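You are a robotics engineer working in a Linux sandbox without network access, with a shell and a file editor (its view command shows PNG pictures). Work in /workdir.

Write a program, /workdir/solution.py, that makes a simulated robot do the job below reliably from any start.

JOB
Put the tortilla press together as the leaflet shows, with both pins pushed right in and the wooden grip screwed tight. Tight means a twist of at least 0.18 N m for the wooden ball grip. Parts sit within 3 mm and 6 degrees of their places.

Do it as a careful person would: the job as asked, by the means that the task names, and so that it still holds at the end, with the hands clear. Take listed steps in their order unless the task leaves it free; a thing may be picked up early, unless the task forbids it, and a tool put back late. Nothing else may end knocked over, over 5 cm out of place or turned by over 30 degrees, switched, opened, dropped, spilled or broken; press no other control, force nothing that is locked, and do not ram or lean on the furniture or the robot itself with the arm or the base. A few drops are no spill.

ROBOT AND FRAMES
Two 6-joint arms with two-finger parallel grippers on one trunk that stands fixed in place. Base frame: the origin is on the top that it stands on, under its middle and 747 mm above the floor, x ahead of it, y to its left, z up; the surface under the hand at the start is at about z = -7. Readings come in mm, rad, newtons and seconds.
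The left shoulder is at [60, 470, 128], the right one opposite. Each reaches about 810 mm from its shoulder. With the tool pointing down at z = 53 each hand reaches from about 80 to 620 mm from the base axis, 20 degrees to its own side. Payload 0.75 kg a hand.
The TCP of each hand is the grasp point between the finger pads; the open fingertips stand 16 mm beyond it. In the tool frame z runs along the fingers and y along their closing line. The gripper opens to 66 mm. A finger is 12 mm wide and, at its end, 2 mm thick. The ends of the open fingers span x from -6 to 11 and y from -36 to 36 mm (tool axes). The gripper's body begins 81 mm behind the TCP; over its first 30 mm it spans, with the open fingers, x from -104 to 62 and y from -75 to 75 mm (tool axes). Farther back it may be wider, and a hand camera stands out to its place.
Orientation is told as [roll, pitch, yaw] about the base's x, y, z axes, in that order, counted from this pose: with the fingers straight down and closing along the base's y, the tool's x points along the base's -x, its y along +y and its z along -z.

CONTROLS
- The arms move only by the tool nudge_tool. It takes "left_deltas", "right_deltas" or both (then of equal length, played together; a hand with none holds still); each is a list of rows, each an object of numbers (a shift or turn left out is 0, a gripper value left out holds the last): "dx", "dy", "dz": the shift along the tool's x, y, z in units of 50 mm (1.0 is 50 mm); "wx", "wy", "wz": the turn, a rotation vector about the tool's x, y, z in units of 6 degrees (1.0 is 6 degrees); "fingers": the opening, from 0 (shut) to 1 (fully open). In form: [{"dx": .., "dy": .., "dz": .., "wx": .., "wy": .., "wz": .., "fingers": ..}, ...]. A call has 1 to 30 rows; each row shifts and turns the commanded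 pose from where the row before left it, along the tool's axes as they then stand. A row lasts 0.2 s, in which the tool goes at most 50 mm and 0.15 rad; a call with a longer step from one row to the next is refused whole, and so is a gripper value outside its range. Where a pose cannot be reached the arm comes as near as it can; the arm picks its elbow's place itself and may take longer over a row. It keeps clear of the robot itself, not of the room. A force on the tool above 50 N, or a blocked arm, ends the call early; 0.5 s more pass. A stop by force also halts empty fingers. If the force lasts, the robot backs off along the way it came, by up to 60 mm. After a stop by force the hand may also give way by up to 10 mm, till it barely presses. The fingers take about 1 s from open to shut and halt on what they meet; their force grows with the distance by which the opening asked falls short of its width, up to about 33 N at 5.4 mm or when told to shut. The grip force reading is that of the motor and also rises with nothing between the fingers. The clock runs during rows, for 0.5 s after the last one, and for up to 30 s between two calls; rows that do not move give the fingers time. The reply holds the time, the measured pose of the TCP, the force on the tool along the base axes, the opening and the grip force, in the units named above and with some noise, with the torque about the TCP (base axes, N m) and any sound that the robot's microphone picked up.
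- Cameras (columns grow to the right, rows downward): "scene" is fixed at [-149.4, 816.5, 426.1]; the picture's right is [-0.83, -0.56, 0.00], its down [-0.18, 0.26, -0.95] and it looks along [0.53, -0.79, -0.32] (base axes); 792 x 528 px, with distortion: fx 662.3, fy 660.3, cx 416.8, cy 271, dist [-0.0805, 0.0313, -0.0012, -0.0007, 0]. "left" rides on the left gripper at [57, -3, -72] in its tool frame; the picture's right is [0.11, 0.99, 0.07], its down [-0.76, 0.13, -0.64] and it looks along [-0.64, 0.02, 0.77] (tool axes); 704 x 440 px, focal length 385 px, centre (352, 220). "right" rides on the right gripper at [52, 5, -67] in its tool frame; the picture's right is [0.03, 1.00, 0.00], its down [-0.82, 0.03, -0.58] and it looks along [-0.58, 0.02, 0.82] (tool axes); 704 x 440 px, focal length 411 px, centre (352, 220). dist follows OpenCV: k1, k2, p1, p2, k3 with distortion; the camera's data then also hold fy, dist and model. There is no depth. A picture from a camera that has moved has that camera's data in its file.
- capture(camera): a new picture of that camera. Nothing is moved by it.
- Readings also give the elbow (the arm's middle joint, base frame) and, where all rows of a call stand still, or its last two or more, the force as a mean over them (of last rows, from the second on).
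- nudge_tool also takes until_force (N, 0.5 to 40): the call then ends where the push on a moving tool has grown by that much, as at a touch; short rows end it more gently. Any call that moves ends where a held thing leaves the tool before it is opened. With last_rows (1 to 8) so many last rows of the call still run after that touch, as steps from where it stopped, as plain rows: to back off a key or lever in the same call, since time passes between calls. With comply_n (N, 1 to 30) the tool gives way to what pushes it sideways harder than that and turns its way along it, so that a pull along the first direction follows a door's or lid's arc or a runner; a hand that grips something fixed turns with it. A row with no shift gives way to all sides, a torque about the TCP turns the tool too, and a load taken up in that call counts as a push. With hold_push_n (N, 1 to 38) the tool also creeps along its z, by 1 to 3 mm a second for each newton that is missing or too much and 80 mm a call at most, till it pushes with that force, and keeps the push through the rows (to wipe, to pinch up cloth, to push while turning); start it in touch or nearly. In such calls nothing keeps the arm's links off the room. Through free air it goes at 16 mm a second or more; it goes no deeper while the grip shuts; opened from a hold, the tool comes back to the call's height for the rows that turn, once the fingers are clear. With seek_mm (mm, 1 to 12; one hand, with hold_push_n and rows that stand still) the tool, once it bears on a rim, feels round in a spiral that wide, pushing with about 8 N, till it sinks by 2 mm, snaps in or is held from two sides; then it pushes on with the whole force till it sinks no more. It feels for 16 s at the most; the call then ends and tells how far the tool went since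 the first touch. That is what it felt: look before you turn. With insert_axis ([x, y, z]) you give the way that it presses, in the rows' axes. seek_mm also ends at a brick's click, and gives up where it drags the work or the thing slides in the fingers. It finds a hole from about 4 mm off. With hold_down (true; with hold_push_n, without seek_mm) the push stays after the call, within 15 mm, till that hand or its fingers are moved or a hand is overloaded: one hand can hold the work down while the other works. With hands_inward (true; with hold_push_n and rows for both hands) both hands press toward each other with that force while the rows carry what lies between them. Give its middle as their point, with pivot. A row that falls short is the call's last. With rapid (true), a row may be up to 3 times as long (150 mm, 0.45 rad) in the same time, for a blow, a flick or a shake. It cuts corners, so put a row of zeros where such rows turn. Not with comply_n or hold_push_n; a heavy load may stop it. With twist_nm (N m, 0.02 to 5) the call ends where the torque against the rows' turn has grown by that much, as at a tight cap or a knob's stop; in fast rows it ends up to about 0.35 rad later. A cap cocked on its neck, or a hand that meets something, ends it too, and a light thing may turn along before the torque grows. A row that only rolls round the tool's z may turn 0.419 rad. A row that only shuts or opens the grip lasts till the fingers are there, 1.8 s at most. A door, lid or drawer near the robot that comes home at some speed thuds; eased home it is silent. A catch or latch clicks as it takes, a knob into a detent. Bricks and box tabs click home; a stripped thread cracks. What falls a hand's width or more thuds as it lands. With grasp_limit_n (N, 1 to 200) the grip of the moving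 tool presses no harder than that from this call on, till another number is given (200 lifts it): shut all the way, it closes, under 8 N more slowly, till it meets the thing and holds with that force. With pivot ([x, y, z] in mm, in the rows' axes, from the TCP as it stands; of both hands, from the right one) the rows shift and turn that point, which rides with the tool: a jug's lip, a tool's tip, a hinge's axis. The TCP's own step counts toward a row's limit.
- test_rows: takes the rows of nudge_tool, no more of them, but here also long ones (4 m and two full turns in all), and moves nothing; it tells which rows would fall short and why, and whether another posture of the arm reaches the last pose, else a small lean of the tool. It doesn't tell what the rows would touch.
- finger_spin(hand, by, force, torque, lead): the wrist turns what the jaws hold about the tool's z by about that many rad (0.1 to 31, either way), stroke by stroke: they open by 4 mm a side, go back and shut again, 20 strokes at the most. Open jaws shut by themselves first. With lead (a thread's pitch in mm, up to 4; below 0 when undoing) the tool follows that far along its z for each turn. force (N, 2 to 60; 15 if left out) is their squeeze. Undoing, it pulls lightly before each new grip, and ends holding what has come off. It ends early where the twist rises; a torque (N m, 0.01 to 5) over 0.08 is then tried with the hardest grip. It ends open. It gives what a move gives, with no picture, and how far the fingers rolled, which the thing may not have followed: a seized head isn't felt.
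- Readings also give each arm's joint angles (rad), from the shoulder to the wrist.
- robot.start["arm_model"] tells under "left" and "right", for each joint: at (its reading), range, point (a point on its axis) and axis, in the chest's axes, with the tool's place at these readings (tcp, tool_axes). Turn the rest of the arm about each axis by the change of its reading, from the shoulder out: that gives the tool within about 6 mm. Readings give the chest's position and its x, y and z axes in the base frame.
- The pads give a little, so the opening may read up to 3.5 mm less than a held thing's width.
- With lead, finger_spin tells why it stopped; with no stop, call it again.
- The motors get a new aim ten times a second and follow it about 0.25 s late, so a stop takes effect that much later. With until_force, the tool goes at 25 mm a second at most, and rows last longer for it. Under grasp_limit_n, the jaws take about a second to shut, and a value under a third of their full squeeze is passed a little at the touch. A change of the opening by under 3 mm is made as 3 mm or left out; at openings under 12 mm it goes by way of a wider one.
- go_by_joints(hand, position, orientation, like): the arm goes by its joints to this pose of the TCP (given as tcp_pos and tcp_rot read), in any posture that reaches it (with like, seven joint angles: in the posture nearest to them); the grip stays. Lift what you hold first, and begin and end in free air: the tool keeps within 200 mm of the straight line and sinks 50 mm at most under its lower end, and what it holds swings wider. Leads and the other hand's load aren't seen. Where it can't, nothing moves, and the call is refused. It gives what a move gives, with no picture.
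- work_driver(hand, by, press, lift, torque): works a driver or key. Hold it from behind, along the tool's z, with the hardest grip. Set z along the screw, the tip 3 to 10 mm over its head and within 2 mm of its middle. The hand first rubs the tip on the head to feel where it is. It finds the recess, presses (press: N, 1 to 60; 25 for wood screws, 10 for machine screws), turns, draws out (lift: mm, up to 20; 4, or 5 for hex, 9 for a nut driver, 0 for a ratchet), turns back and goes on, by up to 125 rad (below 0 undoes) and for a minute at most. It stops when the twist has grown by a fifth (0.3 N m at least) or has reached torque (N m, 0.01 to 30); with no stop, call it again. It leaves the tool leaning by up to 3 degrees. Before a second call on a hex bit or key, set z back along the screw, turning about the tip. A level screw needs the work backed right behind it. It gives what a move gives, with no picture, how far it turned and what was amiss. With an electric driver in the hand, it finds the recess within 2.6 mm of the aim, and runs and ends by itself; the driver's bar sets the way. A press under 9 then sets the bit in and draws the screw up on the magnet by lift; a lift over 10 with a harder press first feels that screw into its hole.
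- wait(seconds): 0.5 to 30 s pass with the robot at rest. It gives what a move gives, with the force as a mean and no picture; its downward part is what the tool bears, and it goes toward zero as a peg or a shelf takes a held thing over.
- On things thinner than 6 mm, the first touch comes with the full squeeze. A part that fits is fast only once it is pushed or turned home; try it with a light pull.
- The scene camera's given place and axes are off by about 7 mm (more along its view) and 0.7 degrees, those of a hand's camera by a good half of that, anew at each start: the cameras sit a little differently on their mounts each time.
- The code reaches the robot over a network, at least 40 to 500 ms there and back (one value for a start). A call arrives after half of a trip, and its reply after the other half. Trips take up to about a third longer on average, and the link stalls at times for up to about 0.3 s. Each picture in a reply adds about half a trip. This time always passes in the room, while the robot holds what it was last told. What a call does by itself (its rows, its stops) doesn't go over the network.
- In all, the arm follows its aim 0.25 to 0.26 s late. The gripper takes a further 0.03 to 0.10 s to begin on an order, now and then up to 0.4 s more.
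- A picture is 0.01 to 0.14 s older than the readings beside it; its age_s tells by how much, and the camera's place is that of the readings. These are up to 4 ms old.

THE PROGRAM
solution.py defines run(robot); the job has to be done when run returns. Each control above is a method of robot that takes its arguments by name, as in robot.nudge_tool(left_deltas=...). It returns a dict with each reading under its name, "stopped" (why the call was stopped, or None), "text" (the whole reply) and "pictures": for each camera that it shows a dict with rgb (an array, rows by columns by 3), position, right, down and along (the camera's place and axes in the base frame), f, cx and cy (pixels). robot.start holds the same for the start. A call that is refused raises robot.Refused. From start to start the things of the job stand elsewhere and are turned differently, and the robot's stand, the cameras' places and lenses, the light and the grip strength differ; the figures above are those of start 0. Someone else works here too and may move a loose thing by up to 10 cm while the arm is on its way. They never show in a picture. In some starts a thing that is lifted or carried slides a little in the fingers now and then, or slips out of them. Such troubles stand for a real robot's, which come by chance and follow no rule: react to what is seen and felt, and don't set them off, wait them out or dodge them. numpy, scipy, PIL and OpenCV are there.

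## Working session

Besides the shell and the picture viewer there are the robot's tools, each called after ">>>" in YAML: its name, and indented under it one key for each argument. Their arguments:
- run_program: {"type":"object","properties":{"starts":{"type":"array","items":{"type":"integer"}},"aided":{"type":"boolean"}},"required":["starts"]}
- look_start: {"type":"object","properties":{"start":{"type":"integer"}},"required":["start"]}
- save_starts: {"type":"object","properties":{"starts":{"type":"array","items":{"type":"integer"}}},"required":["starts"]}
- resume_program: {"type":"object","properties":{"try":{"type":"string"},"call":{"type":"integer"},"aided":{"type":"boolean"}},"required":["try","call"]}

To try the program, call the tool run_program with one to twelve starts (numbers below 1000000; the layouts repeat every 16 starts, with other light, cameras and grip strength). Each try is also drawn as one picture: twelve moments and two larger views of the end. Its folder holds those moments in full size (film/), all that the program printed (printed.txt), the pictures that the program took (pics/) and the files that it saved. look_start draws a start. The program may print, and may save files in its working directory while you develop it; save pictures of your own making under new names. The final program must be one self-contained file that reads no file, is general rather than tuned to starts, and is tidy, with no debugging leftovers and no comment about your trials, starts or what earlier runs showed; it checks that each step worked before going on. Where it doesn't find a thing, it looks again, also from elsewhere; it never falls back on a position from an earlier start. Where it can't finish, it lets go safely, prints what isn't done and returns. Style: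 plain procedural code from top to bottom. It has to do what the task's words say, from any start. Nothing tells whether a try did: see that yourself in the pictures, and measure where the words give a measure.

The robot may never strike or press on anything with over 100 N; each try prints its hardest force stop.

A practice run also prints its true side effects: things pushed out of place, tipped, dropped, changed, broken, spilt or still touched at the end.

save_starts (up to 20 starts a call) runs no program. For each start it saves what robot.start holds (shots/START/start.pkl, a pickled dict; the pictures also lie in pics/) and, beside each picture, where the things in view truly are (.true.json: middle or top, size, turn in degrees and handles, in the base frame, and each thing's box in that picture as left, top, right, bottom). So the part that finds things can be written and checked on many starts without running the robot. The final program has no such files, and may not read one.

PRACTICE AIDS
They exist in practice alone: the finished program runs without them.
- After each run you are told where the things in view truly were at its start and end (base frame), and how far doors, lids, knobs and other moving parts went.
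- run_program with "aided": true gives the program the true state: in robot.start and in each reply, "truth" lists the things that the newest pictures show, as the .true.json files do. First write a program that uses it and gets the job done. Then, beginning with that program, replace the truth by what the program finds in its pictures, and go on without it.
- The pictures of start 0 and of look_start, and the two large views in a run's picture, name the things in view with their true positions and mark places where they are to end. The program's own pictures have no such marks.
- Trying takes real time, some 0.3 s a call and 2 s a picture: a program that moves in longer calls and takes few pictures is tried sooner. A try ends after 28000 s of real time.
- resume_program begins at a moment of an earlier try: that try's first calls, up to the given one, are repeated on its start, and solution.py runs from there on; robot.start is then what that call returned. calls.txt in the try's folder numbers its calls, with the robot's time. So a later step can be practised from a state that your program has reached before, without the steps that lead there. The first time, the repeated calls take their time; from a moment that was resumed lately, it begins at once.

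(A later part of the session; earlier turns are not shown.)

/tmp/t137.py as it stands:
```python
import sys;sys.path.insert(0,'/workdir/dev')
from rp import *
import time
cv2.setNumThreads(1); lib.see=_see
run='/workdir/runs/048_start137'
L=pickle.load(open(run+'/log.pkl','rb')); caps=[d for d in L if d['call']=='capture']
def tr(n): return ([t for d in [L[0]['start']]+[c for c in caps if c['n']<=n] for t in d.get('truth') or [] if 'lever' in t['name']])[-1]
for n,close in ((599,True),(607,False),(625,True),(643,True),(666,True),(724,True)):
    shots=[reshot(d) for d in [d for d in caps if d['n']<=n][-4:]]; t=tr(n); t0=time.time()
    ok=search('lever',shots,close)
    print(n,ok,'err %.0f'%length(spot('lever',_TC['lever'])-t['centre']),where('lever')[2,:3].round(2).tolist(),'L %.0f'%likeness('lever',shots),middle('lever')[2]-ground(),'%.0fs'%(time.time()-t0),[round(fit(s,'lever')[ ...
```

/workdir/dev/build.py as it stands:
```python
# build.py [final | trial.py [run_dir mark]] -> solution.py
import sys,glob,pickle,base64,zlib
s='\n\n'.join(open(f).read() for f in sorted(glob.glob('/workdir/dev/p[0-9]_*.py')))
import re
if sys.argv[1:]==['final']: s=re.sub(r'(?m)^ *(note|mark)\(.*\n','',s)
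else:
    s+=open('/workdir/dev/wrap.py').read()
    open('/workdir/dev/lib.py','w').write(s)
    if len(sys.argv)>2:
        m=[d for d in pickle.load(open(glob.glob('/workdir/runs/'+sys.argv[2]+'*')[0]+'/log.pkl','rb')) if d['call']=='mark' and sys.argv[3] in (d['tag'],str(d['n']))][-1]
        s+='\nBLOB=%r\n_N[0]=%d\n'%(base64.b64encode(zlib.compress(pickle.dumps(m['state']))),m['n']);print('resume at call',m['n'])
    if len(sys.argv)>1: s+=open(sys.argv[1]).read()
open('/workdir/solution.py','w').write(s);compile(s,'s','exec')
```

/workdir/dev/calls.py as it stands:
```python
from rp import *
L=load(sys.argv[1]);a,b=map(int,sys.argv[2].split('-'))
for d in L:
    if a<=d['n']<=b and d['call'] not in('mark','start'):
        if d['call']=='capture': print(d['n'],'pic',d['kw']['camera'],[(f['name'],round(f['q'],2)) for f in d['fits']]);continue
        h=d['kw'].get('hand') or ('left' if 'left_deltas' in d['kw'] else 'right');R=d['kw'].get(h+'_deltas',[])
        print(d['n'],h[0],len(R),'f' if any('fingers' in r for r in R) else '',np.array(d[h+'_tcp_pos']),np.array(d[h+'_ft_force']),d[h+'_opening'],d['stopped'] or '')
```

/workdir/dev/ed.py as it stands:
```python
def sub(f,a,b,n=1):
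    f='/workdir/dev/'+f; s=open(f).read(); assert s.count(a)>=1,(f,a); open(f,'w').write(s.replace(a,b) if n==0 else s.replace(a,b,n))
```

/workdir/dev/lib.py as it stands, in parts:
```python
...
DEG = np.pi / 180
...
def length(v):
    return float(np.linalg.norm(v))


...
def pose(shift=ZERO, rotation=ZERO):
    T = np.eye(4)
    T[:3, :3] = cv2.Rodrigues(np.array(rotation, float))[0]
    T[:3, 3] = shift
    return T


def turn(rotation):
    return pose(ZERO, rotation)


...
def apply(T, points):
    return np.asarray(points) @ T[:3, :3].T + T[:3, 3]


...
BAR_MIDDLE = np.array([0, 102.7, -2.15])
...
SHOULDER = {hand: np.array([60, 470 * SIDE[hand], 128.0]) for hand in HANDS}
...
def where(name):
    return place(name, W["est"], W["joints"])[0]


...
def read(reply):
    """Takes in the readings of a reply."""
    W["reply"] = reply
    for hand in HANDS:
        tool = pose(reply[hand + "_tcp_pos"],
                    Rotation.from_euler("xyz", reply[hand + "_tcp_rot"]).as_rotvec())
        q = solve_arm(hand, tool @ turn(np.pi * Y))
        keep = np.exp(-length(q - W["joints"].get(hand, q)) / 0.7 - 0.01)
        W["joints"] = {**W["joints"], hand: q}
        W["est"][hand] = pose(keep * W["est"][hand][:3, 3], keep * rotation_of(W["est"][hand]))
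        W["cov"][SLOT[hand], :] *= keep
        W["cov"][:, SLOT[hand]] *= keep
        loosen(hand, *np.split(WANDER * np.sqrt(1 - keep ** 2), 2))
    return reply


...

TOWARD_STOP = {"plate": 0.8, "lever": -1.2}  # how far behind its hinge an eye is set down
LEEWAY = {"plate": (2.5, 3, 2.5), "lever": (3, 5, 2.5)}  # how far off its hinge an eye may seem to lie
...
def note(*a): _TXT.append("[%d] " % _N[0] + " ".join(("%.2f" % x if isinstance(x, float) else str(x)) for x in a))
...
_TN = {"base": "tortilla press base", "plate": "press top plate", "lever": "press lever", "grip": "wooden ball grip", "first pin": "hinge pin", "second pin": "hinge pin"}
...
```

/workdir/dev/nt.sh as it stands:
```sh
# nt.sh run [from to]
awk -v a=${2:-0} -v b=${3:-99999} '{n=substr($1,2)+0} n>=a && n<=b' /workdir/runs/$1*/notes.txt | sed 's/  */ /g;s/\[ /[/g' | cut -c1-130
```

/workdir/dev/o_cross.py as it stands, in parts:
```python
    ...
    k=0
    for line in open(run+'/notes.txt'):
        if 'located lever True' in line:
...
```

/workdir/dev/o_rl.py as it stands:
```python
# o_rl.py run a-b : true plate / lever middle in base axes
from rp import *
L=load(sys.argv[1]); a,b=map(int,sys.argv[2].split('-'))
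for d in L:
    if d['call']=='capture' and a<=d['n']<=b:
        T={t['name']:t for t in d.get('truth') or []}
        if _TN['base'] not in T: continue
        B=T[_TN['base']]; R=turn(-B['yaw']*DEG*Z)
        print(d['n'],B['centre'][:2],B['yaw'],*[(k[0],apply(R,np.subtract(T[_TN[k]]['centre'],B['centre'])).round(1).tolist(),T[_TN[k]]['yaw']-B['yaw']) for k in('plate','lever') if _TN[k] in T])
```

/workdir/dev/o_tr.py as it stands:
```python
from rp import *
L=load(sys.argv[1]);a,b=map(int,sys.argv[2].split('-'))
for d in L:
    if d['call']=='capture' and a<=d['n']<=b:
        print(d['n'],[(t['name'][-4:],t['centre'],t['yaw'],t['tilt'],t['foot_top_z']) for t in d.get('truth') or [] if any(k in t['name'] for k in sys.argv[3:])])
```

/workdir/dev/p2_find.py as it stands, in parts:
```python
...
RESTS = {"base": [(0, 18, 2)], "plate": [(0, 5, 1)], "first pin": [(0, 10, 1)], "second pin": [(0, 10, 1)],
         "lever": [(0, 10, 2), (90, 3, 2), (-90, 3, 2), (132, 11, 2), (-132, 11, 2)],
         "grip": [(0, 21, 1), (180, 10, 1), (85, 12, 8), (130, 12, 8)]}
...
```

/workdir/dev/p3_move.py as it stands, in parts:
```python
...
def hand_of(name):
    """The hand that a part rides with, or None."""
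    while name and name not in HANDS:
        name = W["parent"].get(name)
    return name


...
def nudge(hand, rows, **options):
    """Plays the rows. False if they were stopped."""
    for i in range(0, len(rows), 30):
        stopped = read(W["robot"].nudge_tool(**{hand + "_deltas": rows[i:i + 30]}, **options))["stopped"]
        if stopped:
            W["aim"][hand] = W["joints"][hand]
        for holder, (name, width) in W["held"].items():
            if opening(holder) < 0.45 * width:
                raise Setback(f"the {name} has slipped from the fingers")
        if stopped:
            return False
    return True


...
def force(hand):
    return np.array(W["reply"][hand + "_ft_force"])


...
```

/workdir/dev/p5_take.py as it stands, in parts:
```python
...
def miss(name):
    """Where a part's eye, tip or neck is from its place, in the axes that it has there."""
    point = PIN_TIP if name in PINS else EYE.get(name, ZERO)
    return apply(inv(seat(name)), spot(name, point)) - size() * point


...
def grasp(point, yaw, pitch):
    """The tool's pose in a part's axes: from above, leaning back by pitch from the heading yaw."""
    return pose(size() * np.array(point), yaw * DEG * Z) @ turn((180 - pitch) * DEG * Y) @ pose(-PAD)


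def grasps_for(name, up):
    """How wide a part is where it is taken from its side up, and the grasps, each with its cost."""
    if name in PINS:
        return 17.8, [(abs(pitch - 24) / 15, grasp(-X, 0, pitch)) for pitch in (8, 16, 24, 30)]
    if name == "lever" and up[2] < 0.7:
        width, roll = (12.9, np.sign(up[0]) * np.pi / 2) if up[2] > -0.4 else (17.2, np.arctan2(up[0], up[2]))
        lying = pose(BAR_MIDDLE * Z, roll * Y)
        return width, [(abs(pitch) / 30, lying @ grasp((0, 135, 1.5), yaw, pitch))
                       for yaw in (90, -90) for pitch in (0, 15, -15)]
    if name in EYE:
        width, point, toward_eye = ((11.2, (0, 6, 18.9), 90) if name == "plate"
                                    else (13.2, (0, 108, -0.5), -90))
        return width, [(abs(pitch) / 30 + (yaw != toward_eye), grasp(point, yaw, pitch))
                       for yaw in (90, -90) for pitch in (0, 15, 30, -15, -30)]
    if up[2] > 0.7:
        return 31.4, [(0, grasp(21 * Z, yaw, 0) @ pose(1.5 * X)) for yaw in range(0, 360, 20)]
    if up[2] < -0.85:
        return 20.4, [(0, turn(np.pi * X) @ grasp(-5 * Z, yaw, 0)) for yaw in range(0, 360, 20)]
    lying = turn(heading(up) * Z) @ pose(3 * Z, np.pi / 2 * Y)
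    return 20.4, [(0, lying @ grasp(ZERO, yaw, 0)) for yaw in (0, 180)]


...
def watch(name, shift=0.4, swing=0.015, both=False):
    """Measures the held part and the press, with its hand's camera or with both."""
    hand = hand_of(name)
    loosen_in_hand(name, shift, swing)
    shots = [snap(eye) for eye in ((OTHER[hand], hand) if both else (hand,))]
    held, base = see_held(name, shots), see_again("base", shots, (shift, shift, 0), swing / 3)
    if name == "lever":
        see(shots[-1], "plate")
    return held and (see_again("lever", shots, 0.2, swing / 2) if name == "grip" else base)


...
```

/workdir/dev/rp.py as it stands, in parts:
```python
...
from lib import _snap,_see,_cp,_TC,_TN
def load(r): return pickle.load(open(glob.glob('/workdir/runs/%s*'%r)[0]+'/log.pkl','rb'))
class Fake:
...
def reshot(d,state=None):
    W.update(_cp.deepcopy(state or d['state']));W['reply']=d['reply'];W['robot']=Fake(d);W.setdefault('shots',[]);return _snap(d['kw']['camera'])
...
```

```bash
cd /workdir/dev; python3 calls.py 049_start137 686-712 | cut -c1-170; python3 rp.py 1 049_start137:690-707,767
```

```text
686 pic right [('lever', 0.38)]
687 r 25  [232.7  -2.5  96.7] [-0.5 -6.8 -2.7] 14.1 
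688 l 18  [135.5 118.  151.8] [ 0.4 -0.1  1.8] 65.6 
689 pic left [('lever', 0.36), ('base', 0.34)]
690 pic right [('lever', 0.39), ('base', 0.36), ('plate', 0.37)]
691 l 6  [ 90.5 106.9 172.8] [ 1.  -3.1 -0.1] 65.6 
692 pic left [('lever', 0.29), ('base', 0.32)]
693 pic right [('lever', 0.34), ('base', 0.34), ('plate', 0.36)]
694 r 9  [226.6   0.8  75.7] [-1.8 -5.6 -2.8] 14.1 
695 r 3  [226.8   1.   75.6] [-1.4 -0.5  4.9] 14.1 
696 r 3  [226.8   1.5  74.3] [-1.7  0.1  6.7] 14.3 
697 r 2  [226.6   1.5  73.8] [-0.9 -3.9  8. ] 14.1 
698 r 2  [226.7   1.5  73.8] [ 0.8  1.3 10.2] 14.1 
699 r 1  [226.6   1.4  73.8] [3.9 6.8 7.5] 14.1 
700 r 1  [226.5   1.4  73.8] [3.1 5.1 6.5] 14.1 
701 r 3  [223.7   2.5  76.3] [-0.5 -4.8 -2.3] 14.1 
702 r 5  [222.8   3.2  77.5] [ 3.3 -8.7 -2. ] 14.1 
703 r 5  [223.    4.   80.2] [ 0.5 -3.2 -1.7] 14.1 
704 r 2 f [217.5   6.6  80.2] [ 0.5 -0.8 -1.1] 28.1 
705 r 5  [216.1   6.7 124.4] [ 0.7  1.  -2.5] 28.1 
706 pic left [('base', 0.33)]
707 pic right [('base', 0.28)]
708 l 15  [294.2 402.7 176. ] [ 2.4 -1.3 -0.9] 65.6 
709 r 20  [ 336.  -337.1  102.1] [ 2.7  1.4 -0.1] 28.1 
710 r 2 f [ 335.5 -337.5  101.8] [ 2.   1.  -0.1] 66.0 
711 pic right []
712 r 14  [ 327.1 -287.3  112.3] [-2.5 -3.2 -1. ] 66.0 
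```

View /tmp/m.png

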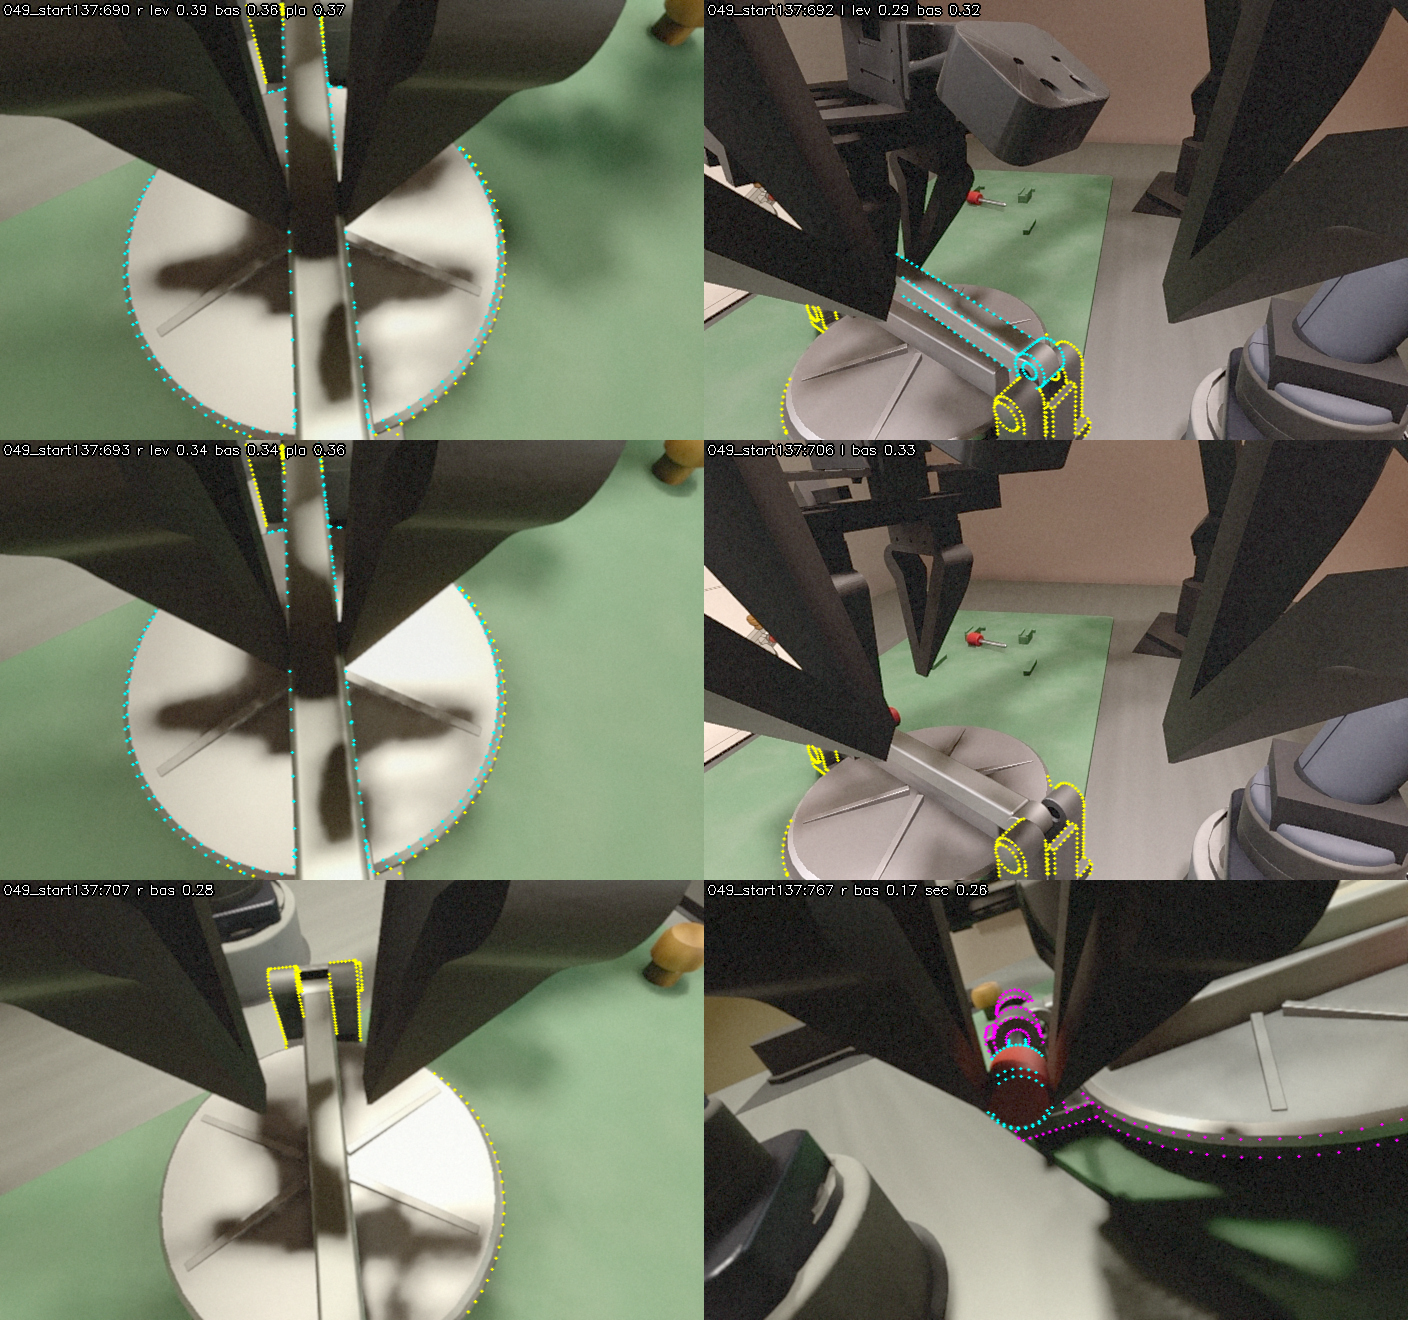

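```bash
cd /workdir/dev; for r in 805-838 925-962 1120-1154 1273-1306 1415-1453 1484-1560; do echo; python3 o_rl.py 049_start137 $r | grep "'l'" | sed "s/('p'[^)]*) //" | awk 'NR%2==1 || 1' | cut -c1-150 | awk '{k=$0; sub(/^[0-9]+ /,"",k); if(k!=p) print; p=k}'; done; sh nt.sh 049_start137 1518 1640 | cut -c1-130 | head -30; python3 rp.py 2.5 049_start137:823,835,945,959,1137,1151,1289,1303,1450
```

```text
806 [210.0, 10.0] -104.0 ('l', [0.7, 13.6, 15.0], 179.0)
820 [210.0, 10.0] -104.0 ('l', [-0.5, 14.3, 15.0], 180.0)
835 [210.0, 10.0] -104.0 ('l', [1.0, 8.5, 15.0], 179.0)

930 [209.0, 14.0] -110.0 ('l', [-2.1, 8.8, 38.0], 182.0)
933 [209.0, 14.0] -110.0 ('l', [-1.1, 6.0, 47.0], 180.0)
945 [209.0, 14.0] -110.0 ('l', [0.1, 8.5, 20.0], 180.0)
959 [208.0, 14.0] -110.0 ('l', [-1.2, 9.1, 15.0], 181.0)

1124 [206.0, 5.0] -102.0 ('l', [2.8, 10.8, 39.0], 180.0)
1127 [206.0, 5.0] -102.0 ('l', [-0.1, 5.1, 46.0], 179.0)
1137 [206.0, 5.0] -102.0 ('l', [0.3, 8.2, 20.0], 180.0)
1151 [206.0, 5.0] -102.0 ('l', [0.4, 12.4, 15.0], 180.0)

1277 [205.0, 10.0] -108.0 ('l', [2.6, 14.5, 40.0], 180.0)
1280 [205.0, 10.0] -108.0 ('l', [1.3, 5.7, 46.0], 180.0)
1289 [205.0, 10.0] -108.0 ('l', [0.1, 9.5, 21.0], 180.0)
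1303 [205.0, 10.0] -108.0 ('l', [-4.0, 9.2, 15.0], 183.0)

1420 [204.0, 11.0] -113.0 ('l', [-0.8, 9.5, 36.0], 181.0)
1426 [204.0, 11.0] -113.0 ('l', [1.3, 7.1, 47.0], 180.0)
1436 [204.0, 11.0] -113.0 ('l', [0.0, 7.6, 21.0], 180.0)
1450 [204.0, 11.0] -113.0 ('l', [-4.5, 13.3, 15.0], 183.0)

1485 [204.0, 11.0] -113.0 ('l', [-4.5, 13.3, 15.0], 183.0)
1491 [204.0, 11.0] -113.0 ('l', [-5.5, 12.9, 15.0], 183.0)
1493 [204.0, 12.0] -114.0 ('l', [-4.8, 13.2, 15.0], 183.0)
1502 [204.0, 12.0] -114.0 ('l', [-4.3, 14.5, 15.0], 183.0)
1510 [204.0, 12.0] -114.0 ('l', [-5.1, 16.3, 15.0], 182.0)
1530 [204.0, 12.0] -114.0 ('l', [-5.1, 16.3, 15.0], 183.0)
[1518] push [0.1 0. 0. ] 17 [212.2 10.7 -114. ]
[1520] push [0. 0.1 0. ] 20 [212.1 10.9 -114.2]
[1530] checked second pin [-0.1 0. 0.2]
[1530] == second pin t=2368
[1536] located base True [1.1 -0.1 0. ] [-0. 0. 1.] [0.29, 0.22]
[1536] lies lever 21 [0. 4.6 0.2] [0.2 -1.9 3.3]
[1536] lies plate 26 [0.7 0.2 0.2] [0. 0.3 0.5]
[1540] located grip True [10.3 -18.2 -4. ] [0. -0. 1.] [0.48, 0.49]
[1540] slide [212.5 10.3 -114.5] ('right', 67, 7, array([212.6, 19.1]), -110)
[1542] steady left [232.5 305. 19.5] -5.41
[1550] pressing [2.4 0.6 -0.2] [-3.7 4.9 18.8]
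[1562] closed on lever 1.20 [-0.3 -0.6 -0.3]
[1581] located base True [-8.2 -5.3 0.4] [0. -0. 1.] [0.24, 0.32]
[1587] located base True [-0.3 -0.4 -0.1] [0. 0. 1.] [0.29, 0.25]
[1587] lies lever 0 [-0.9 5.5 1.1] [0.2 -2.9 3.2]
[1587] lies plate 32 [0. 0.5 0.6] [0.1 0.3 1.5]
[1587] slid [200.6 16.7 -113.6]
[1591] located grip True [-0. -0.6 0.1] [0. -0. 1.] [0.49, 0.48]
[1600] closed on grip -1.20 [-0.5 -0.9 1. ]
[1602] == grip held t=2492
[1606] not seen 1605 lever 0.16
[1606] not seen 1606 lever 0.17
[1612] located base True [0. 0.5 -0.1] [0. -0. 1.] [0.23, 0.33]
[1617] not seen 1617 lever 0.04
[1620] not seen 1619 lever 0.17
[1620] not seen 1620 lever 0.08
[1627] on stud [-3.5 -0.7 3.1] [1.5 2.4] [-0.6 0. 31.2]
[1631] not seen 1630 lever 0.16
[1631] not seen 1631 lever 0.12
```

View /tmp/m.png

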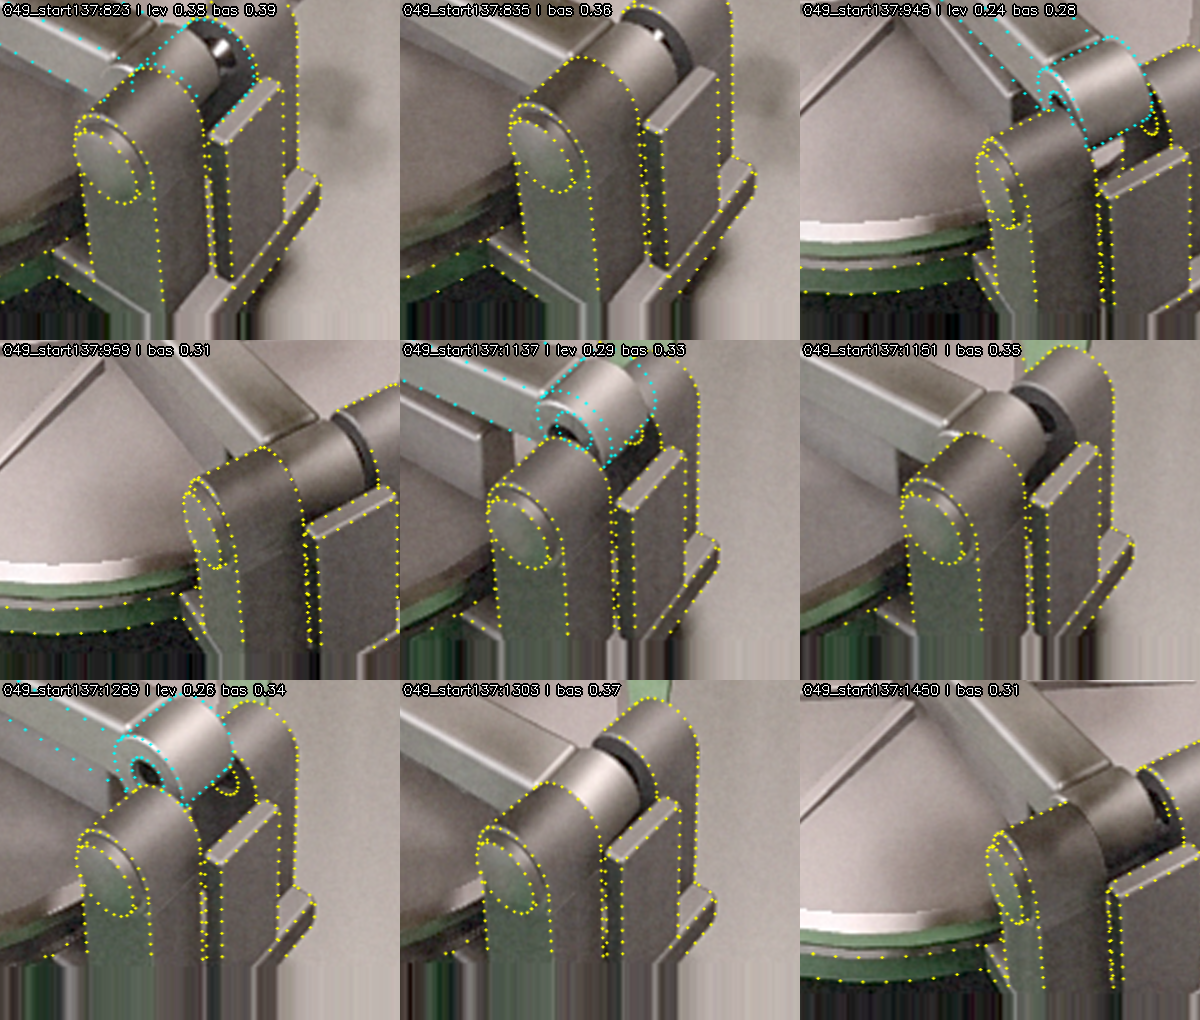

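```bash
cd /workdir/dev; sed -n '/^def nudge/,/^def route/p' p3_move.py | head -150; cat > o_sd.py <<'E'
# o_sd.py run : hand motion (base axes) around each lever set-down
from rp import *
import re
for run in sorted(sum([glob.glob('/workdir/runs/%s*'%a) for a in sys.argv[1:]],[])):
    L=pickle.load(open(run+'/log.pkl','rb')); caps=[d for d in L if d['call']=='capture']
    for line in open(run+'/notes.txt'):
        if 'set down' not in line: continue
        n=int(line[1:line.index(']')]); c0=[d for d in caps if d['n']<n][-1]; c1=[d for d in caps if d['n']>n][0]
        reshot(c0); R=where('base')[:3,:3]; hand=hand_of('lever')
        def tr(d):
            T={t['name']:t for t in d['truth']};B=T[_TN['base']];return apply(turn(-B['yaw']*DEG*Z),np.subtract(T[_TN['lever']]['centre'],B['centre'])).round(1)
        p0=np.array(c0['reply'][hand+'_tcp_pos'])
        print(run[-12:],n,hand,'true',tr(c0),'->',tr(c1),'reach %.0f'%length((p0-SHOULDER[hand])[:2]))
        print('    ',' '.join('%s%.1f,%.1f(%d,%d)'%('*'*(d['n']==n),*((np.array(d[hand+'_tcp_pos'])-p0)@R)[1:],*(np.array(d[hand+'_ft_force'])@R)[1:]) for d in L if d['call']=='nudge_tool' and c0['n']<d['n']<c1['n']))
E
python3 o_sd.py 049 048
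```

```text
def nudge(hand, rows, **options):
    """Plays the rows. False if they were stopped."""
    for i in range(0, len(rows), 30):
        stopped = read(W["robot"].nudge_tool(**{hand + "_deltas": rows[i:i + 30]}, **options))["stopped"]
        if stopped:
            W["aim"][hand] = W["joints"][hand]
        for holder, (name, width) in W["held"].items():
            if opening(holder) < 0.45 * width:
                raise Setback(f"the {name} has slipped from the fingers")
        if stopped:
            return False
    return True


def way(hand, q, by, count):
    """Poses of the tool as the joints turn: a straight line if it is short, and never below one."""
    path = [chain(hand, q + t * by)[0] for t in np.linspace(0, 1, count + 1)]
    for T, straight in zip(path, np.linspace(path[0][:3, 3], path[-1][:3, 3], count + 1)):
        T[:3, 3] = straight if abs(by).max() < 0.45 else [*T[:2, 3], max(T[2, 3], straight[2])]
    return path


def move_joints(hand, by, step=30, share=1.0):
    """Turns the joints, each after taking up that share of the lead which its friction asks for."""
    q, old = W["joints"][hand], W["lead"][hand]
    full = np.where(abs(by) > 1e-6, np.sign(by) * JOINT_LAG, old)
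    lead = old + share * (full - old)
    count, excess = 0, 2
    while excess > 1:
        count = max(count + 1, int(count * excess))
        path = way(hand, q + JOINT_SAG + lead, by, count)
        excess = max(max(length(T[:3, 3]) / step, length(rotation_of(T)) / 0.11)
                     for T in (inv(a) @ b for a, b in zip(path, path[1:])))
    path = [chain(hand, q + JOINT_SAG + old)[0]] + path[1 if abs(by).max() < 0.03 else 0:]
    W["aim"][hand] = W["aim"][hand] + lead - old + by
    nudge(hand, rows_along(path))
    went = W["joints"][hand] - q
    lead = np.clip(lead + by - went, -JOINT_LAG, JOINT_LAG)
    W["lead"][hand] = lead + (full - lead) * np.clip(went * np.sign(by) / 0.02, 0, 1)


def move(name, goal, step=30):
    """Moves a hand, or the part that it holds, to goal or as near as the arm reaches."""
    hand = hand_of(name)
    q = joints_for(hand, tool_for(name, goal))
    q += max(0, JOINT_LOW[2] - 0.05 - q[2]) * np.array([0, -0.5, 1, 0, -0.5, 0])
    while q[1] < -0.2 and elbow(hand, q)[1] < WALL + 35:
        q[1] += 0.01
    by = q.clip(JOINT_LOW - 0.05, JOINT_HIGH + 0.05) - W["joints"][hand]
    by[abs(by) < [0.001, 0.001, 0.002, 0.008, 0.008, 0.008]] = 0
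    move_joints(hand, by, step)


def guide(name, goal, slack, lift, step):
    """Moves toward goal and up by lift, without straining against errors within slack."""
    move(name, raised(goal @ pose((inv(goal) @ where(name))[:3, 3].clip(-slack, slack)), lift), step)


def force(hand):
    return np.array(W["reply"][hand + "_ft_force"])


def levers(hand, point):
    """How a point that rides with the hand moves as each joint turns."""
    twists = chain(hand, W["joints"][hand] + W["est"][hand + " joints"])[1]
    return twists[:3] + np.cross(twists[3:].T, point).T


def settle(name, goal, point=ZERO, within=1.0, tries=12):
    """Brings a point of a hand or held part to where goal puts it, with the three big joints."""
    hand, landed = hand_of(name), False
    for _ in range(tries):
        here = apply(where(name), point)
        miss = point - apply(inv(goal), here)
        landed = landed or force(hand)[2] > 10
        if landed:
            miss -= min(0, miss @ goal[2, :3]) * goal[2, :3]
        if (abs(miss) < within).all():
            return
        miss[abs(miss) < 0.5 * np.array(within)] = 0
        arms = levers(hand, here)[:, :3]
        by = np.linalg.solve(arms, goal[:3, :3] @ miss)
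        by[abs(by) * np.linalg.norm(arms, axis=0) < 0.35 * np.min(within)] = 0
        move_joints(hand, np.r_[0.8 * by / max(1, abs(by).max() / 0.06), ZERO], 2, 0.6)


def bear(hand, push):
    """Winds up the soft joints, so that the fingers push harder by about that force."""
    move_joints(hand, levers(hand, apply(where(hand), PAD)).T @ push / STIFFNESS, 6, 0)


def ease(hand):
    """Takes the command back to where the arm is, so that it neither pushes nor springs away."""
    move_joints(hand, (W["joints"][hand] - W["aim"][hand]).clip(-0.2, 0.2), 6, 0)
    W["lead"][hand] = np.zeros(6)


def route(hand, goal):
048_start122 319 right true [ 1.4  6.2 32. ] -> [-1.5  4.9 27. ] reach 552
     0.4,-4.7(3,-1) -0.0,-4.7(1,-2) -1.1,-4.6(2,-1) *-0.4,-4.5(1,0) -1.0,-4.5(5,-1) -1.1,-4.8(2,2) 0.6,-4.9(1,0) -0.3,38.3(0,-2)
048_start126 282 right true [ 1.1  5.3 35. ] -> [ 0.1  5.1 27. ] reach 536
     1.4,-6.4(0,2) 1.7,-7.3(0,5) 1.7,-7.3(2,3) 1.6,-7.3(2,2) 0.4,-7.4(4,3) 0.3,-7.4(0,3) *0.2,-7.4(1,3) -1.3,-7.5(7,2) -1.3,-7.4(0,1) -1.3,-7.4(1,0) -2.4,34.8(0,-3)
048_start128 230 right true [-1.  6. 34.] -> [-3.8  5.  25. ] reach 533
     0.9,-7.1(0,0) -0.8,-7.6(0,1) *-1.1,-8.6(0,0) -1.5,-9.2(6,0) -1.3,-9.2(0,4) -2.3,-9.2(0,0) -2.3,34.8(0,-2)
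048_start129 339 right true [ 0.1  4.1 31. ] -> [-1.6  5.6 25. ] reach 573
     2.5,-4.3(4,-1) 2.2,-4.9(5,-1) -0.4,-5.6(5,-1) *-0.5,-5.5(-1,0) -0.7,-4.1(1,-1) -0.5,-3.5(0,-1) -0.1,-3.1(1,0) 0.9,39.9(1,-2)
048_start130 234 right true [ 0.9  3.5 33. ] -> [-1.6  4.7 26. ] reach 562
     0.9,-6.0(0,0) *0.9,-6.0(0,0) 0.8,-5.8(5,-2) 0.9,-6.7(1,2) 1.1,-6.3(0,-2) 0.9,36.7(0,-2)
048_start133 260 right true [ 3.4  6.2 29. ] -> [-0.4  5.1 26. ] reach 492
     -1.3,-0.1(1,0) -1.1,-0.8(0,1) -1.2,-2.4(0,4) -1.2,-2.4(0,7) -1.1,-2.4(0,10) *-1.4,-2.6(0,0) -1.3,-2.8(6,0) -1.5,-2.6(0,0) -2.1,-2.5(0,-1) -2.2,42.3(0,-2)
048_start133 481 right true [-0.2  5.4 32. ] -> [ 1.5  4.  26. ] reach 497
     -0.8,-3.5(0,0) -1.1,-3.7(0,-1) -0.9,-3.8(0,0) -1.4,-4.8(1,2) -1.2,-5.6(0,3) *-1.1,-5.8(0,-2) -1.3,-6.0(6,-1) -1.4,-5.8(0,-1) -1.3,-5.9(0,0) -1.4,39.8(0,-2)
048_start134 312 right true [-1.2  5.  35. ] -> [-3.2  4.9 27. ] reach 556
     2.0,-6.7(3,0) 1.9,-6.6(2,0) 1.5,-6.7(2,-1) 0.9,-5.8(2,-1) *0.8,-6.7(0,0) -0.9,-6.8(6,1) -0.6,-6.8(1,0) -0.6,-6.7(0,0) 0.4,36.1(0,-1)
048_start135 272 right true [ 1.3  4.8 31. ] -> [-3.3 -7.8 32. ] reach 534
     -0.0,0.8(0,3) 0.1,1.0(0,2) 0.1,1.0(0,6) 0.3,0.7(-1,9) 0.6,-1.3(-1,12) 0.7,-1.3(-1,15) 0.7,-1.3(-1,11) *2.6,1.1(0,-4) -13.7,2.4(1,-1) -13.6,5.5(0,-2) -13.2,7.1(0,-1) -12.4,50.6(0,-1)
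048_start135 444 right true [ 0.5  6.7 35. ] -> [-0.9  5.  28. ] reach 535
     -0.7,-4.3(1,0) -0.7,-4.4(0,0) -0.5,-5.2(0,5) -0.6,-6.3(0,11) *-0.7,-6.2(0,0) -0.8,-6.1(6,0) -1.2,-4.2(0,0) -1.1,-4.2(1,0) -1.6,43.1(0,-2)
048_start136 347 right true [-0.3  4.  33. ] -> [-4.4  4.6 25. ] reach 558
     1.0,-2.4(1,0) 0.2,-3.4(-1,0) 0.2,-6.1(-2,0) *0.5,-5.0(-2,-2) -0.4,-4.3(5,1) -0.2,-4.5(1,1) -0.1,-4.5(0,0) -0.2,37.0(0,-1)
048_start139 517 right true [ 1.3  7.1 33. ] -> [-2.3  5.5 28. ] reach 551
     0.1,-2.9(0,0) -0.4,-3.2(0,1) -0.8,-3.6(0,3) -1.6,-5.4(0,4) -1.6,-5.4(2,3) -1.7,-5.3(0,6) -1.6,-5.3(0,11) *-1.5,-5.5(0,1) -1.5,-5.5(5,1) -1.4,-5.5(0,-1) -1.9,-5.5(1,-1) -1.9,42.5(0,-3)
048_start139 718 left true [ 0.4  5.4 34. ] -> [-1.5  4.8 28. ] reach 474
     -0.4,-5.0(4,-2) -0.4,-4.8(2,-3) -1.4,-4.0(3,-3) *-1.3,-4.0(0,-1) -1.3,-4.1(9,0) -1.5,-4.1(0,-1) -2.1,-4.2(0,0) -1.7,43.0(0,-2)
048_start204 364 right true [ 1.6  6.9 31. ] -> [ 0.4  5.  26. ] reach 563
     2.1,-4.3(3,-1) 1.7,-4.5(3,-1) 1.7,-4.5(2,-1) -0.9,-4.6(0,-3) -1.2,-4.6(0,-1) *-1.4,-3.5(-2,-3) -2.5,-3.2(4,-2) -2.1,-4.4(2,-1) -1.6,-4.3(0,0) -1.5,43.8(0,-2)
049_start137 701 right true [ 0.7  9.5 38. ] -> [-1.4 14.1 15. ] reach 499
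     2.0,-20.3(0,-2) 2.2,-20.4(-1,4) 2.1,-21.7(-1,6) 1.9,-22.2(0,7) 2.0,-22.2(0,10) 1.9,-22.2(2,7) 1.8,-22.2(1,6) *-1.2,-19.7(0,-2) -2.2,-18.5(5,-2) -2.2,-15.8(1,-1) -8.2,-15.8(0,-1) -9.6,28.4(0,-2)
049_start137 830 right true [-0.5 14.3 15. ] -> [ 1.   8.5 15. ] reach 499
     0.5,0.1(0,-1) 0.6,0.3(0,-1) 0.6,0.4(0,-1) 0.5,0.7(0,-2) -1.1,0.4(0,-1) *-1.5,0.3(0,1) -5.9,0.2(4,0) -5.9,0.3(0,1) -4.2,0.3(0,0) -5.1,44.2(0,-2)
049_start137 954 right true [ 0.1  8.5 20. ] -> [-1.2  9.1 15. ] reach 501
     -0.3,-1.8(1,3) -0.9,-3.1(1,1) -1.5,-3.8(2,4) -2.4,-4.7(4,5) -2.4,-4.7(4,5) -2.4,-4.7(4,9) -2.5,-4.7(5,4) *-2.6,-4.6(0,-1) -4.6,-3.9(3,0) -4.7,-3.8(-1,-1) -4.1,-3.4(0,-1) -4.5,45.6(0,-2)
049_start137 1146 right true [ 0.3  8.2 20. ] -> [ 0.4 12.4 15. ] reach 494
     1.0,-3.3(2,1) 0.7,-3.6(0,2) 0.6,-3.8(1,5) -0.8,-5.4(2,5) -0.8,-5.4(3,3) -0.8,-5.4(4,5) -0.9,-5.4(4,5) *-1.1,-3.8(-1,-2) -3.4,-3.1(3,-2) -3.3,-2.8(0,-3) -3.6,-2.8(0,0) -4.2,43.0(0,-1)
049_start137 1298 right true [ 0.1  9.5 21. ] -> [-4.   9.2 15. ] reach 495
     -0.6,-1.6(1,0) -1.4,-4.5(2,2) -2.0,-5.6(3,3) -2.4,-6.0(3,3) -2.3,-5.9(4,4) -2.6,-5.9(4,1) -2.9,-5.8(5,3) *-3.0,-5.6(0,0) -3.7,-5.4(4,0) -3.7,-5.3(0,-4) -3.6,-4.0(0,0) -4.0,44.8(0,-2)
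049_start137 1445 right true [ 0.   7.6 21. ] -> [-4.5 13.3 15. ] reach 495
     1.4,-3.7(0,0) 1.3,-3.7(2,-1) 0.9,-4.1(3,0) 0.2,-4.8(3,1) -0.2,-5.2(4,4) -0.3,-5.2(4,3) -0.6,-5.4(4,1) *-1.2,-4.7(0,-2) -3.4,-4.3(4,-1) -3.4,-4.3(0,-3) -3.4,-4.1(0,0) -3.0,46.0(0,-1)
```

```bash
cd /workdir/dev; python3 o_tr.py 049_start137 600-710 lever | awk '{k=$0; sub(/^[0-9]+ /,"",k); if(k!=p) print; p=k}'; python3 rp.py 1 049_start137:635,637,639,641
```

```text
601 [('ever', [316.0, -175.0, 19.0], -68.0, 132, [0.0, 37.0])]
610 [('ever', [314.0, -178.0, 47.0], -68.0, 132, [28.0, 66.0])]
623 [('ever', [316.0, -180.0, 18.0], -68.0, 178, [2.0, 35.0])]
662 [('ever', [315.0, -181.0, 18.0], -68.0, 178, [2.0, 35.0])]
686 [('ever', [315.0, -183.0, 48.0], -69.0, 177, [31.0, 66.0])]
689 [('ever', [221.0, 8.0, 78.0], 76.0, 174, [54.0, 102.0])]
706 [('ever', [226.0, 9.0, 55.0], 77.0, 180, [42.0, 67.0])]
```

View /tmp/m.png

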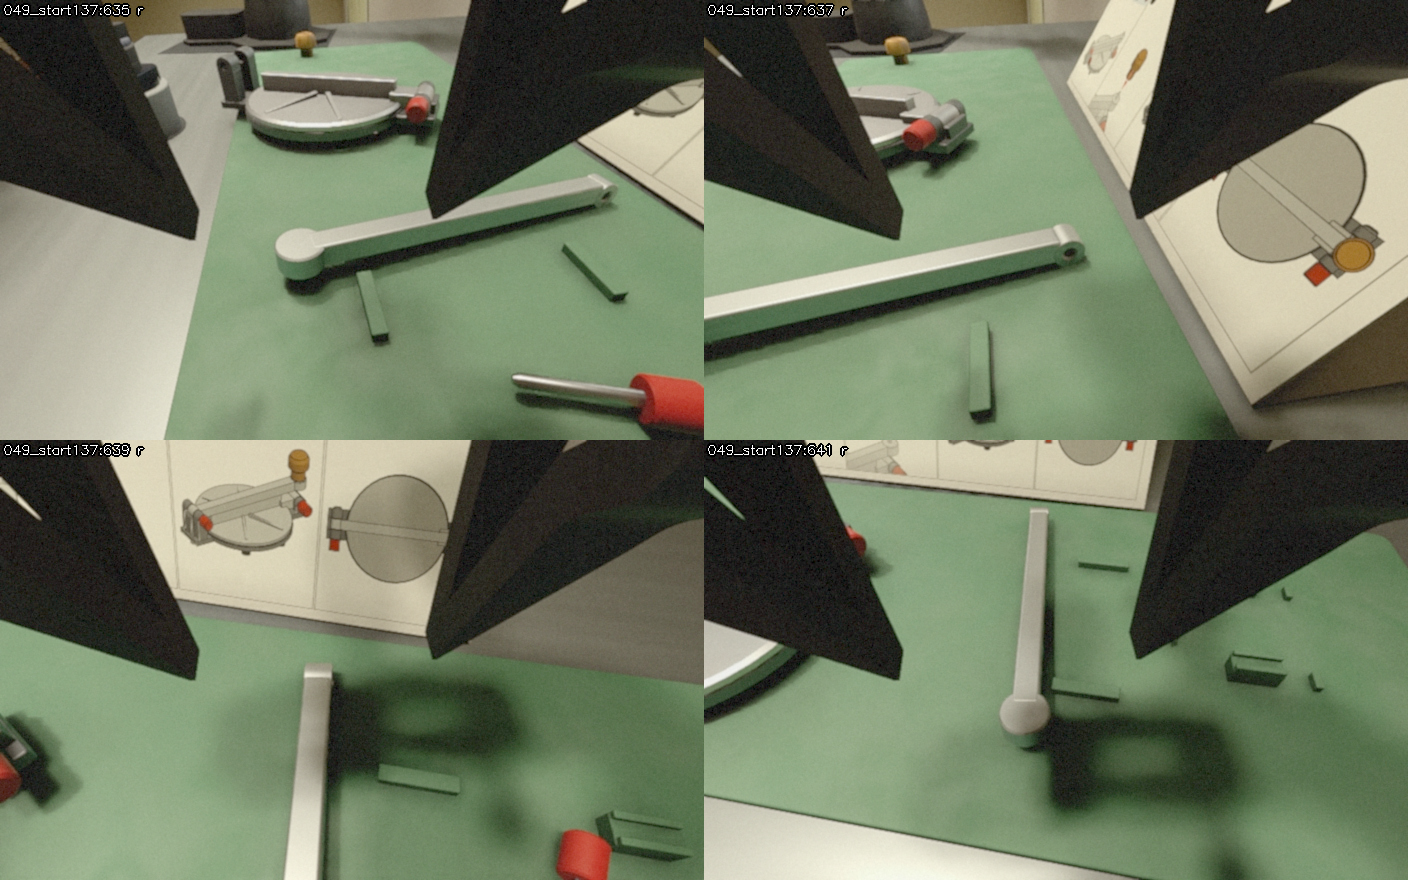

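```bash
cd /workdir/dev; python3 - <<'E'
from ed import sub
sub('p2_find.py','''(132, 11, 2), (-132, 11, 2)],''','''(132, 11, 2), (-132, 11, 2), (180, 14, 2)],''')
sub('p5_take.py','''        width, roll = (12.9, np.sign(up[0]) * np.pi / 2) if up[2] > -0.4 else (17.2, np.arctan2(up[0], up[2]))
        lying = pose(BAR_MIDDLE * Z, roll * Y)
        return width, [(abs(pitch) / 30, lying @ grasp((0, 135, 1.5), yaw, pitch))
                       for yaw in (90, -90) for pitch in (0, 15, -15)]
''','''        eighths = round(np.arctan2(up[0], up[2]) / (45 * DEG))
        lying = pose(BAR_MIDDLE * Z, eighths * 45 * DEG * Y)
        return (13, 18.2)[eighths % 2], [(abs(pitch) / 30, lying @ grasp((0, 135, 1.5), yaw, pitch))
                                         for yaw in (90, -90) for pitch in (0, 15, -15)]
''')
sub('p5_take.py','''    if name == "lever":
        note('set down\'''','''    if name == "lever" and miss(name)[2] < 5.5:
        note('set down\'''')
E
python3 build.py; sed -n '/^def press_on/,/^def /p' p*.py; grep -h "set down" ../runs/048_start135/notes.txt; grep -h 'lies lever' ../runs/048*/notes.txt | sed 's/.*lever [-0-9]* \[ *//' | awk '{print $2}' | sort -n | tr '\n' ' '
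sed -i 's/048_start137/049_start137/; s/for n,close in .*/for n,close in ((599,True),(633,True),(641,True),(674,True),(810,True),(918,True),(1058,True)):/' /tmp/t137.py
(python3 /tmp/t137.py; python3 o_lev.py 045 ) > /tmp/a.txt 2>&1 & timeout 540 python3 o_lev.py 044 > /tmp/b.txt 2>&1; sleep 1; cat /tmp/a.txt /tmp/b.txt
```

```text
def press_on(hand, goal, *pushes):
    """Sets the shut fingers down at goal, and bears on with each (sideways, downward) force in turn."""
    fingers(hand, 4)
    travel(hand, raised(goal, 15))
    settle(hand, raised(goal, 6), FINGERTIP, 2.5, 4)
    settle(hand, raised(goal, -3), FINGERTIP, (4, 4, 2), 1)
    for sideways, down in pushes:
        bear(hand, sideways - (down - force(hand)[2]) * Z)
    note('pressing', apply(inv(goal) @ where(hand), FINGERTIP) - FINGERTIP, force(hand))


def view_pose(hand, target, bearing, dip, distance):
[272] set down [-1.  -0.2  8.4] [-3.5 -7.  -4.8]
[444] set down [-1.1 -1.3  4.9] [ 1.   0.2 -0.9]
-16. -2.5 -1.8 -1.6 -1.3 -1.2 -1.1 -1. -1. -1. -0.8 -0.8 -0.8 -0.8 -0.7 -0.7 -0.6 -0.6 -0.5 -0.5 -0.5 -0.4 -0.4 -0.4 -0.4 -0.4 -0.3 -0.3 -0.3 -0.3 -0.3 -0.3 -0.3 -0.2 -0.2 -0.2 -0.1 -0.1 -0.1 -0.1 -0.1 -0.1 -0.1 -0.1 -0. 0. 0.1 0.1 0.1 0.1 0.1 0.1 0.2 0.2 0.2 0.3 0.4 0.4 0.4 0.6 0.6 0.7 0.7 0.8 0.9 599 True err 12 [-0.71, 0.02, -0.7] L 13 16.033588163716963 19s [0.37, 0.29, 0.42, 0.37]
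633 True err 11 [0.02, 0.04, -1.0] L 13 17.648543476673215 24s [0.41, 0.4, 0.51, 0.5]
641 True err 12 [-0.04, 0.04, -1.0] L 13 15.907586297572681 24s [0.43, 0.49, 0.39, 0.4]
674 True err 11 [0.03, 0.04, -1.0] L 11 16.886785583855414 24s [0.37, 0.47, 0.48, 0.47]
810 True err 11 [0.03, -0.01, -1.0] L 9 52.44853324955283 19s [0.39, 0.44, 0.2, 0.45]
918 True err 11 [-0.05, -0.0, -1.0] L 8 52.50112112789282 21s [0.41, 0.5, 0.24, 0.53]
1058 True err 12 [0.03, -0.01, -1.0] L 9 52.8554281094682 19s [0.36, 0.42, 0.21, 0.44]
106 wide err 5 yaw -0 up 1.0 L 9 T2 | 77 err 29 yaw -2 up 1.0 L 8
109 wide err 4 yaw -1 up 1.0 L 14 T0 | 78 err 2 yaw -1 up 1.0 L 24
110 wide err 2 yaw 0 up 1.0 L 19 T0 | 77 err 4 yaw 1 up 1.0 L 17
111 wide err 9 yaw -1 up 1.0 L 23 T2 | 40 err 9 yaw -1 up 1.0 L 20
112 wide err 15 yaw 0 up 1.0 L 20 T0 | 82 err 14 yaw -0 up 1.0 L 21
113 wide err 7 yaw 1 up 1.0 L 21 T0 | 77 err 5 yaw 1 up 1.0 L 21
114 wide err 5 yaw 1 up 1.0 L 22 T4 | 87 err 6 yaw 0 up 1.0 L 20
115 wide err 7 yaw -1 up 1.0 L 23 T3 | 174 err 9 yaw 0 up 1.0 L 22
100 wide err 7 yaw 0 up 1.0 L 10 T0 | 78 err 3 yaw 0 up 1.0 L 18
101 wide err 10 yaw -0 up 1.0 L 29 T0 | 94 err 4 yaw 0 up 1.0 L 20
102 wide err 6 yaw -1 up 1.0 L 13 T0 | 79 err 2 yaw -0 up 1.0 L 21
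103 wide err 8 yaw -0 up 1.0 L 16 T3 | 89 err 2 yaw 0 up 1.0 L 24
104 wide err 4 yaw 2 up 1.0 L 17 T0 | 79 err 4 yaw 1 up 1.0 L 21
105 wide err 4 yaw -0 up 1.0 L 16 T0 | 40 err 7 yaw -0 up 1.0 L 23
107 wide err 6 yaw -1 up 1.0 L 16 T0 | 85 err 5 yaw -0 up 1.0 L 29
108 wide err 5 yaw -1 up 1.0 L 7 T0 | 40 FAR none | 48 FAR none | 64 FAR none | 72 FAR none | 80 FAR none | 88 FAR none | 110 FAR none | 118 FAR none | 216 FAR err 215 yaw -148 up -1.0 L 4 | 224 FAR none | 240 FAR err 6 yaw -0 up 1.0 L 9 | 249 err 5 yaw 0 up 1.0 L 12 | 450 err 4 yaw -90 up -0.0 L 11 | 504 err 4 yaw -90 up -0.0 L 10
96 wide err 14 yaw -1 up 1.0 L 25 T0 | 89 err 11 yaw -0 up 1.0 L 18
97 wide err 7 yaw 1 up 1.0 L 16 T0 | 83 err 8 yaw 1 up 1.0 L 19
98 wide err 4 yaw 0 up 1.0 L 22 T4 | 84 err 1 yaw 0 up 1.0 L 20
```

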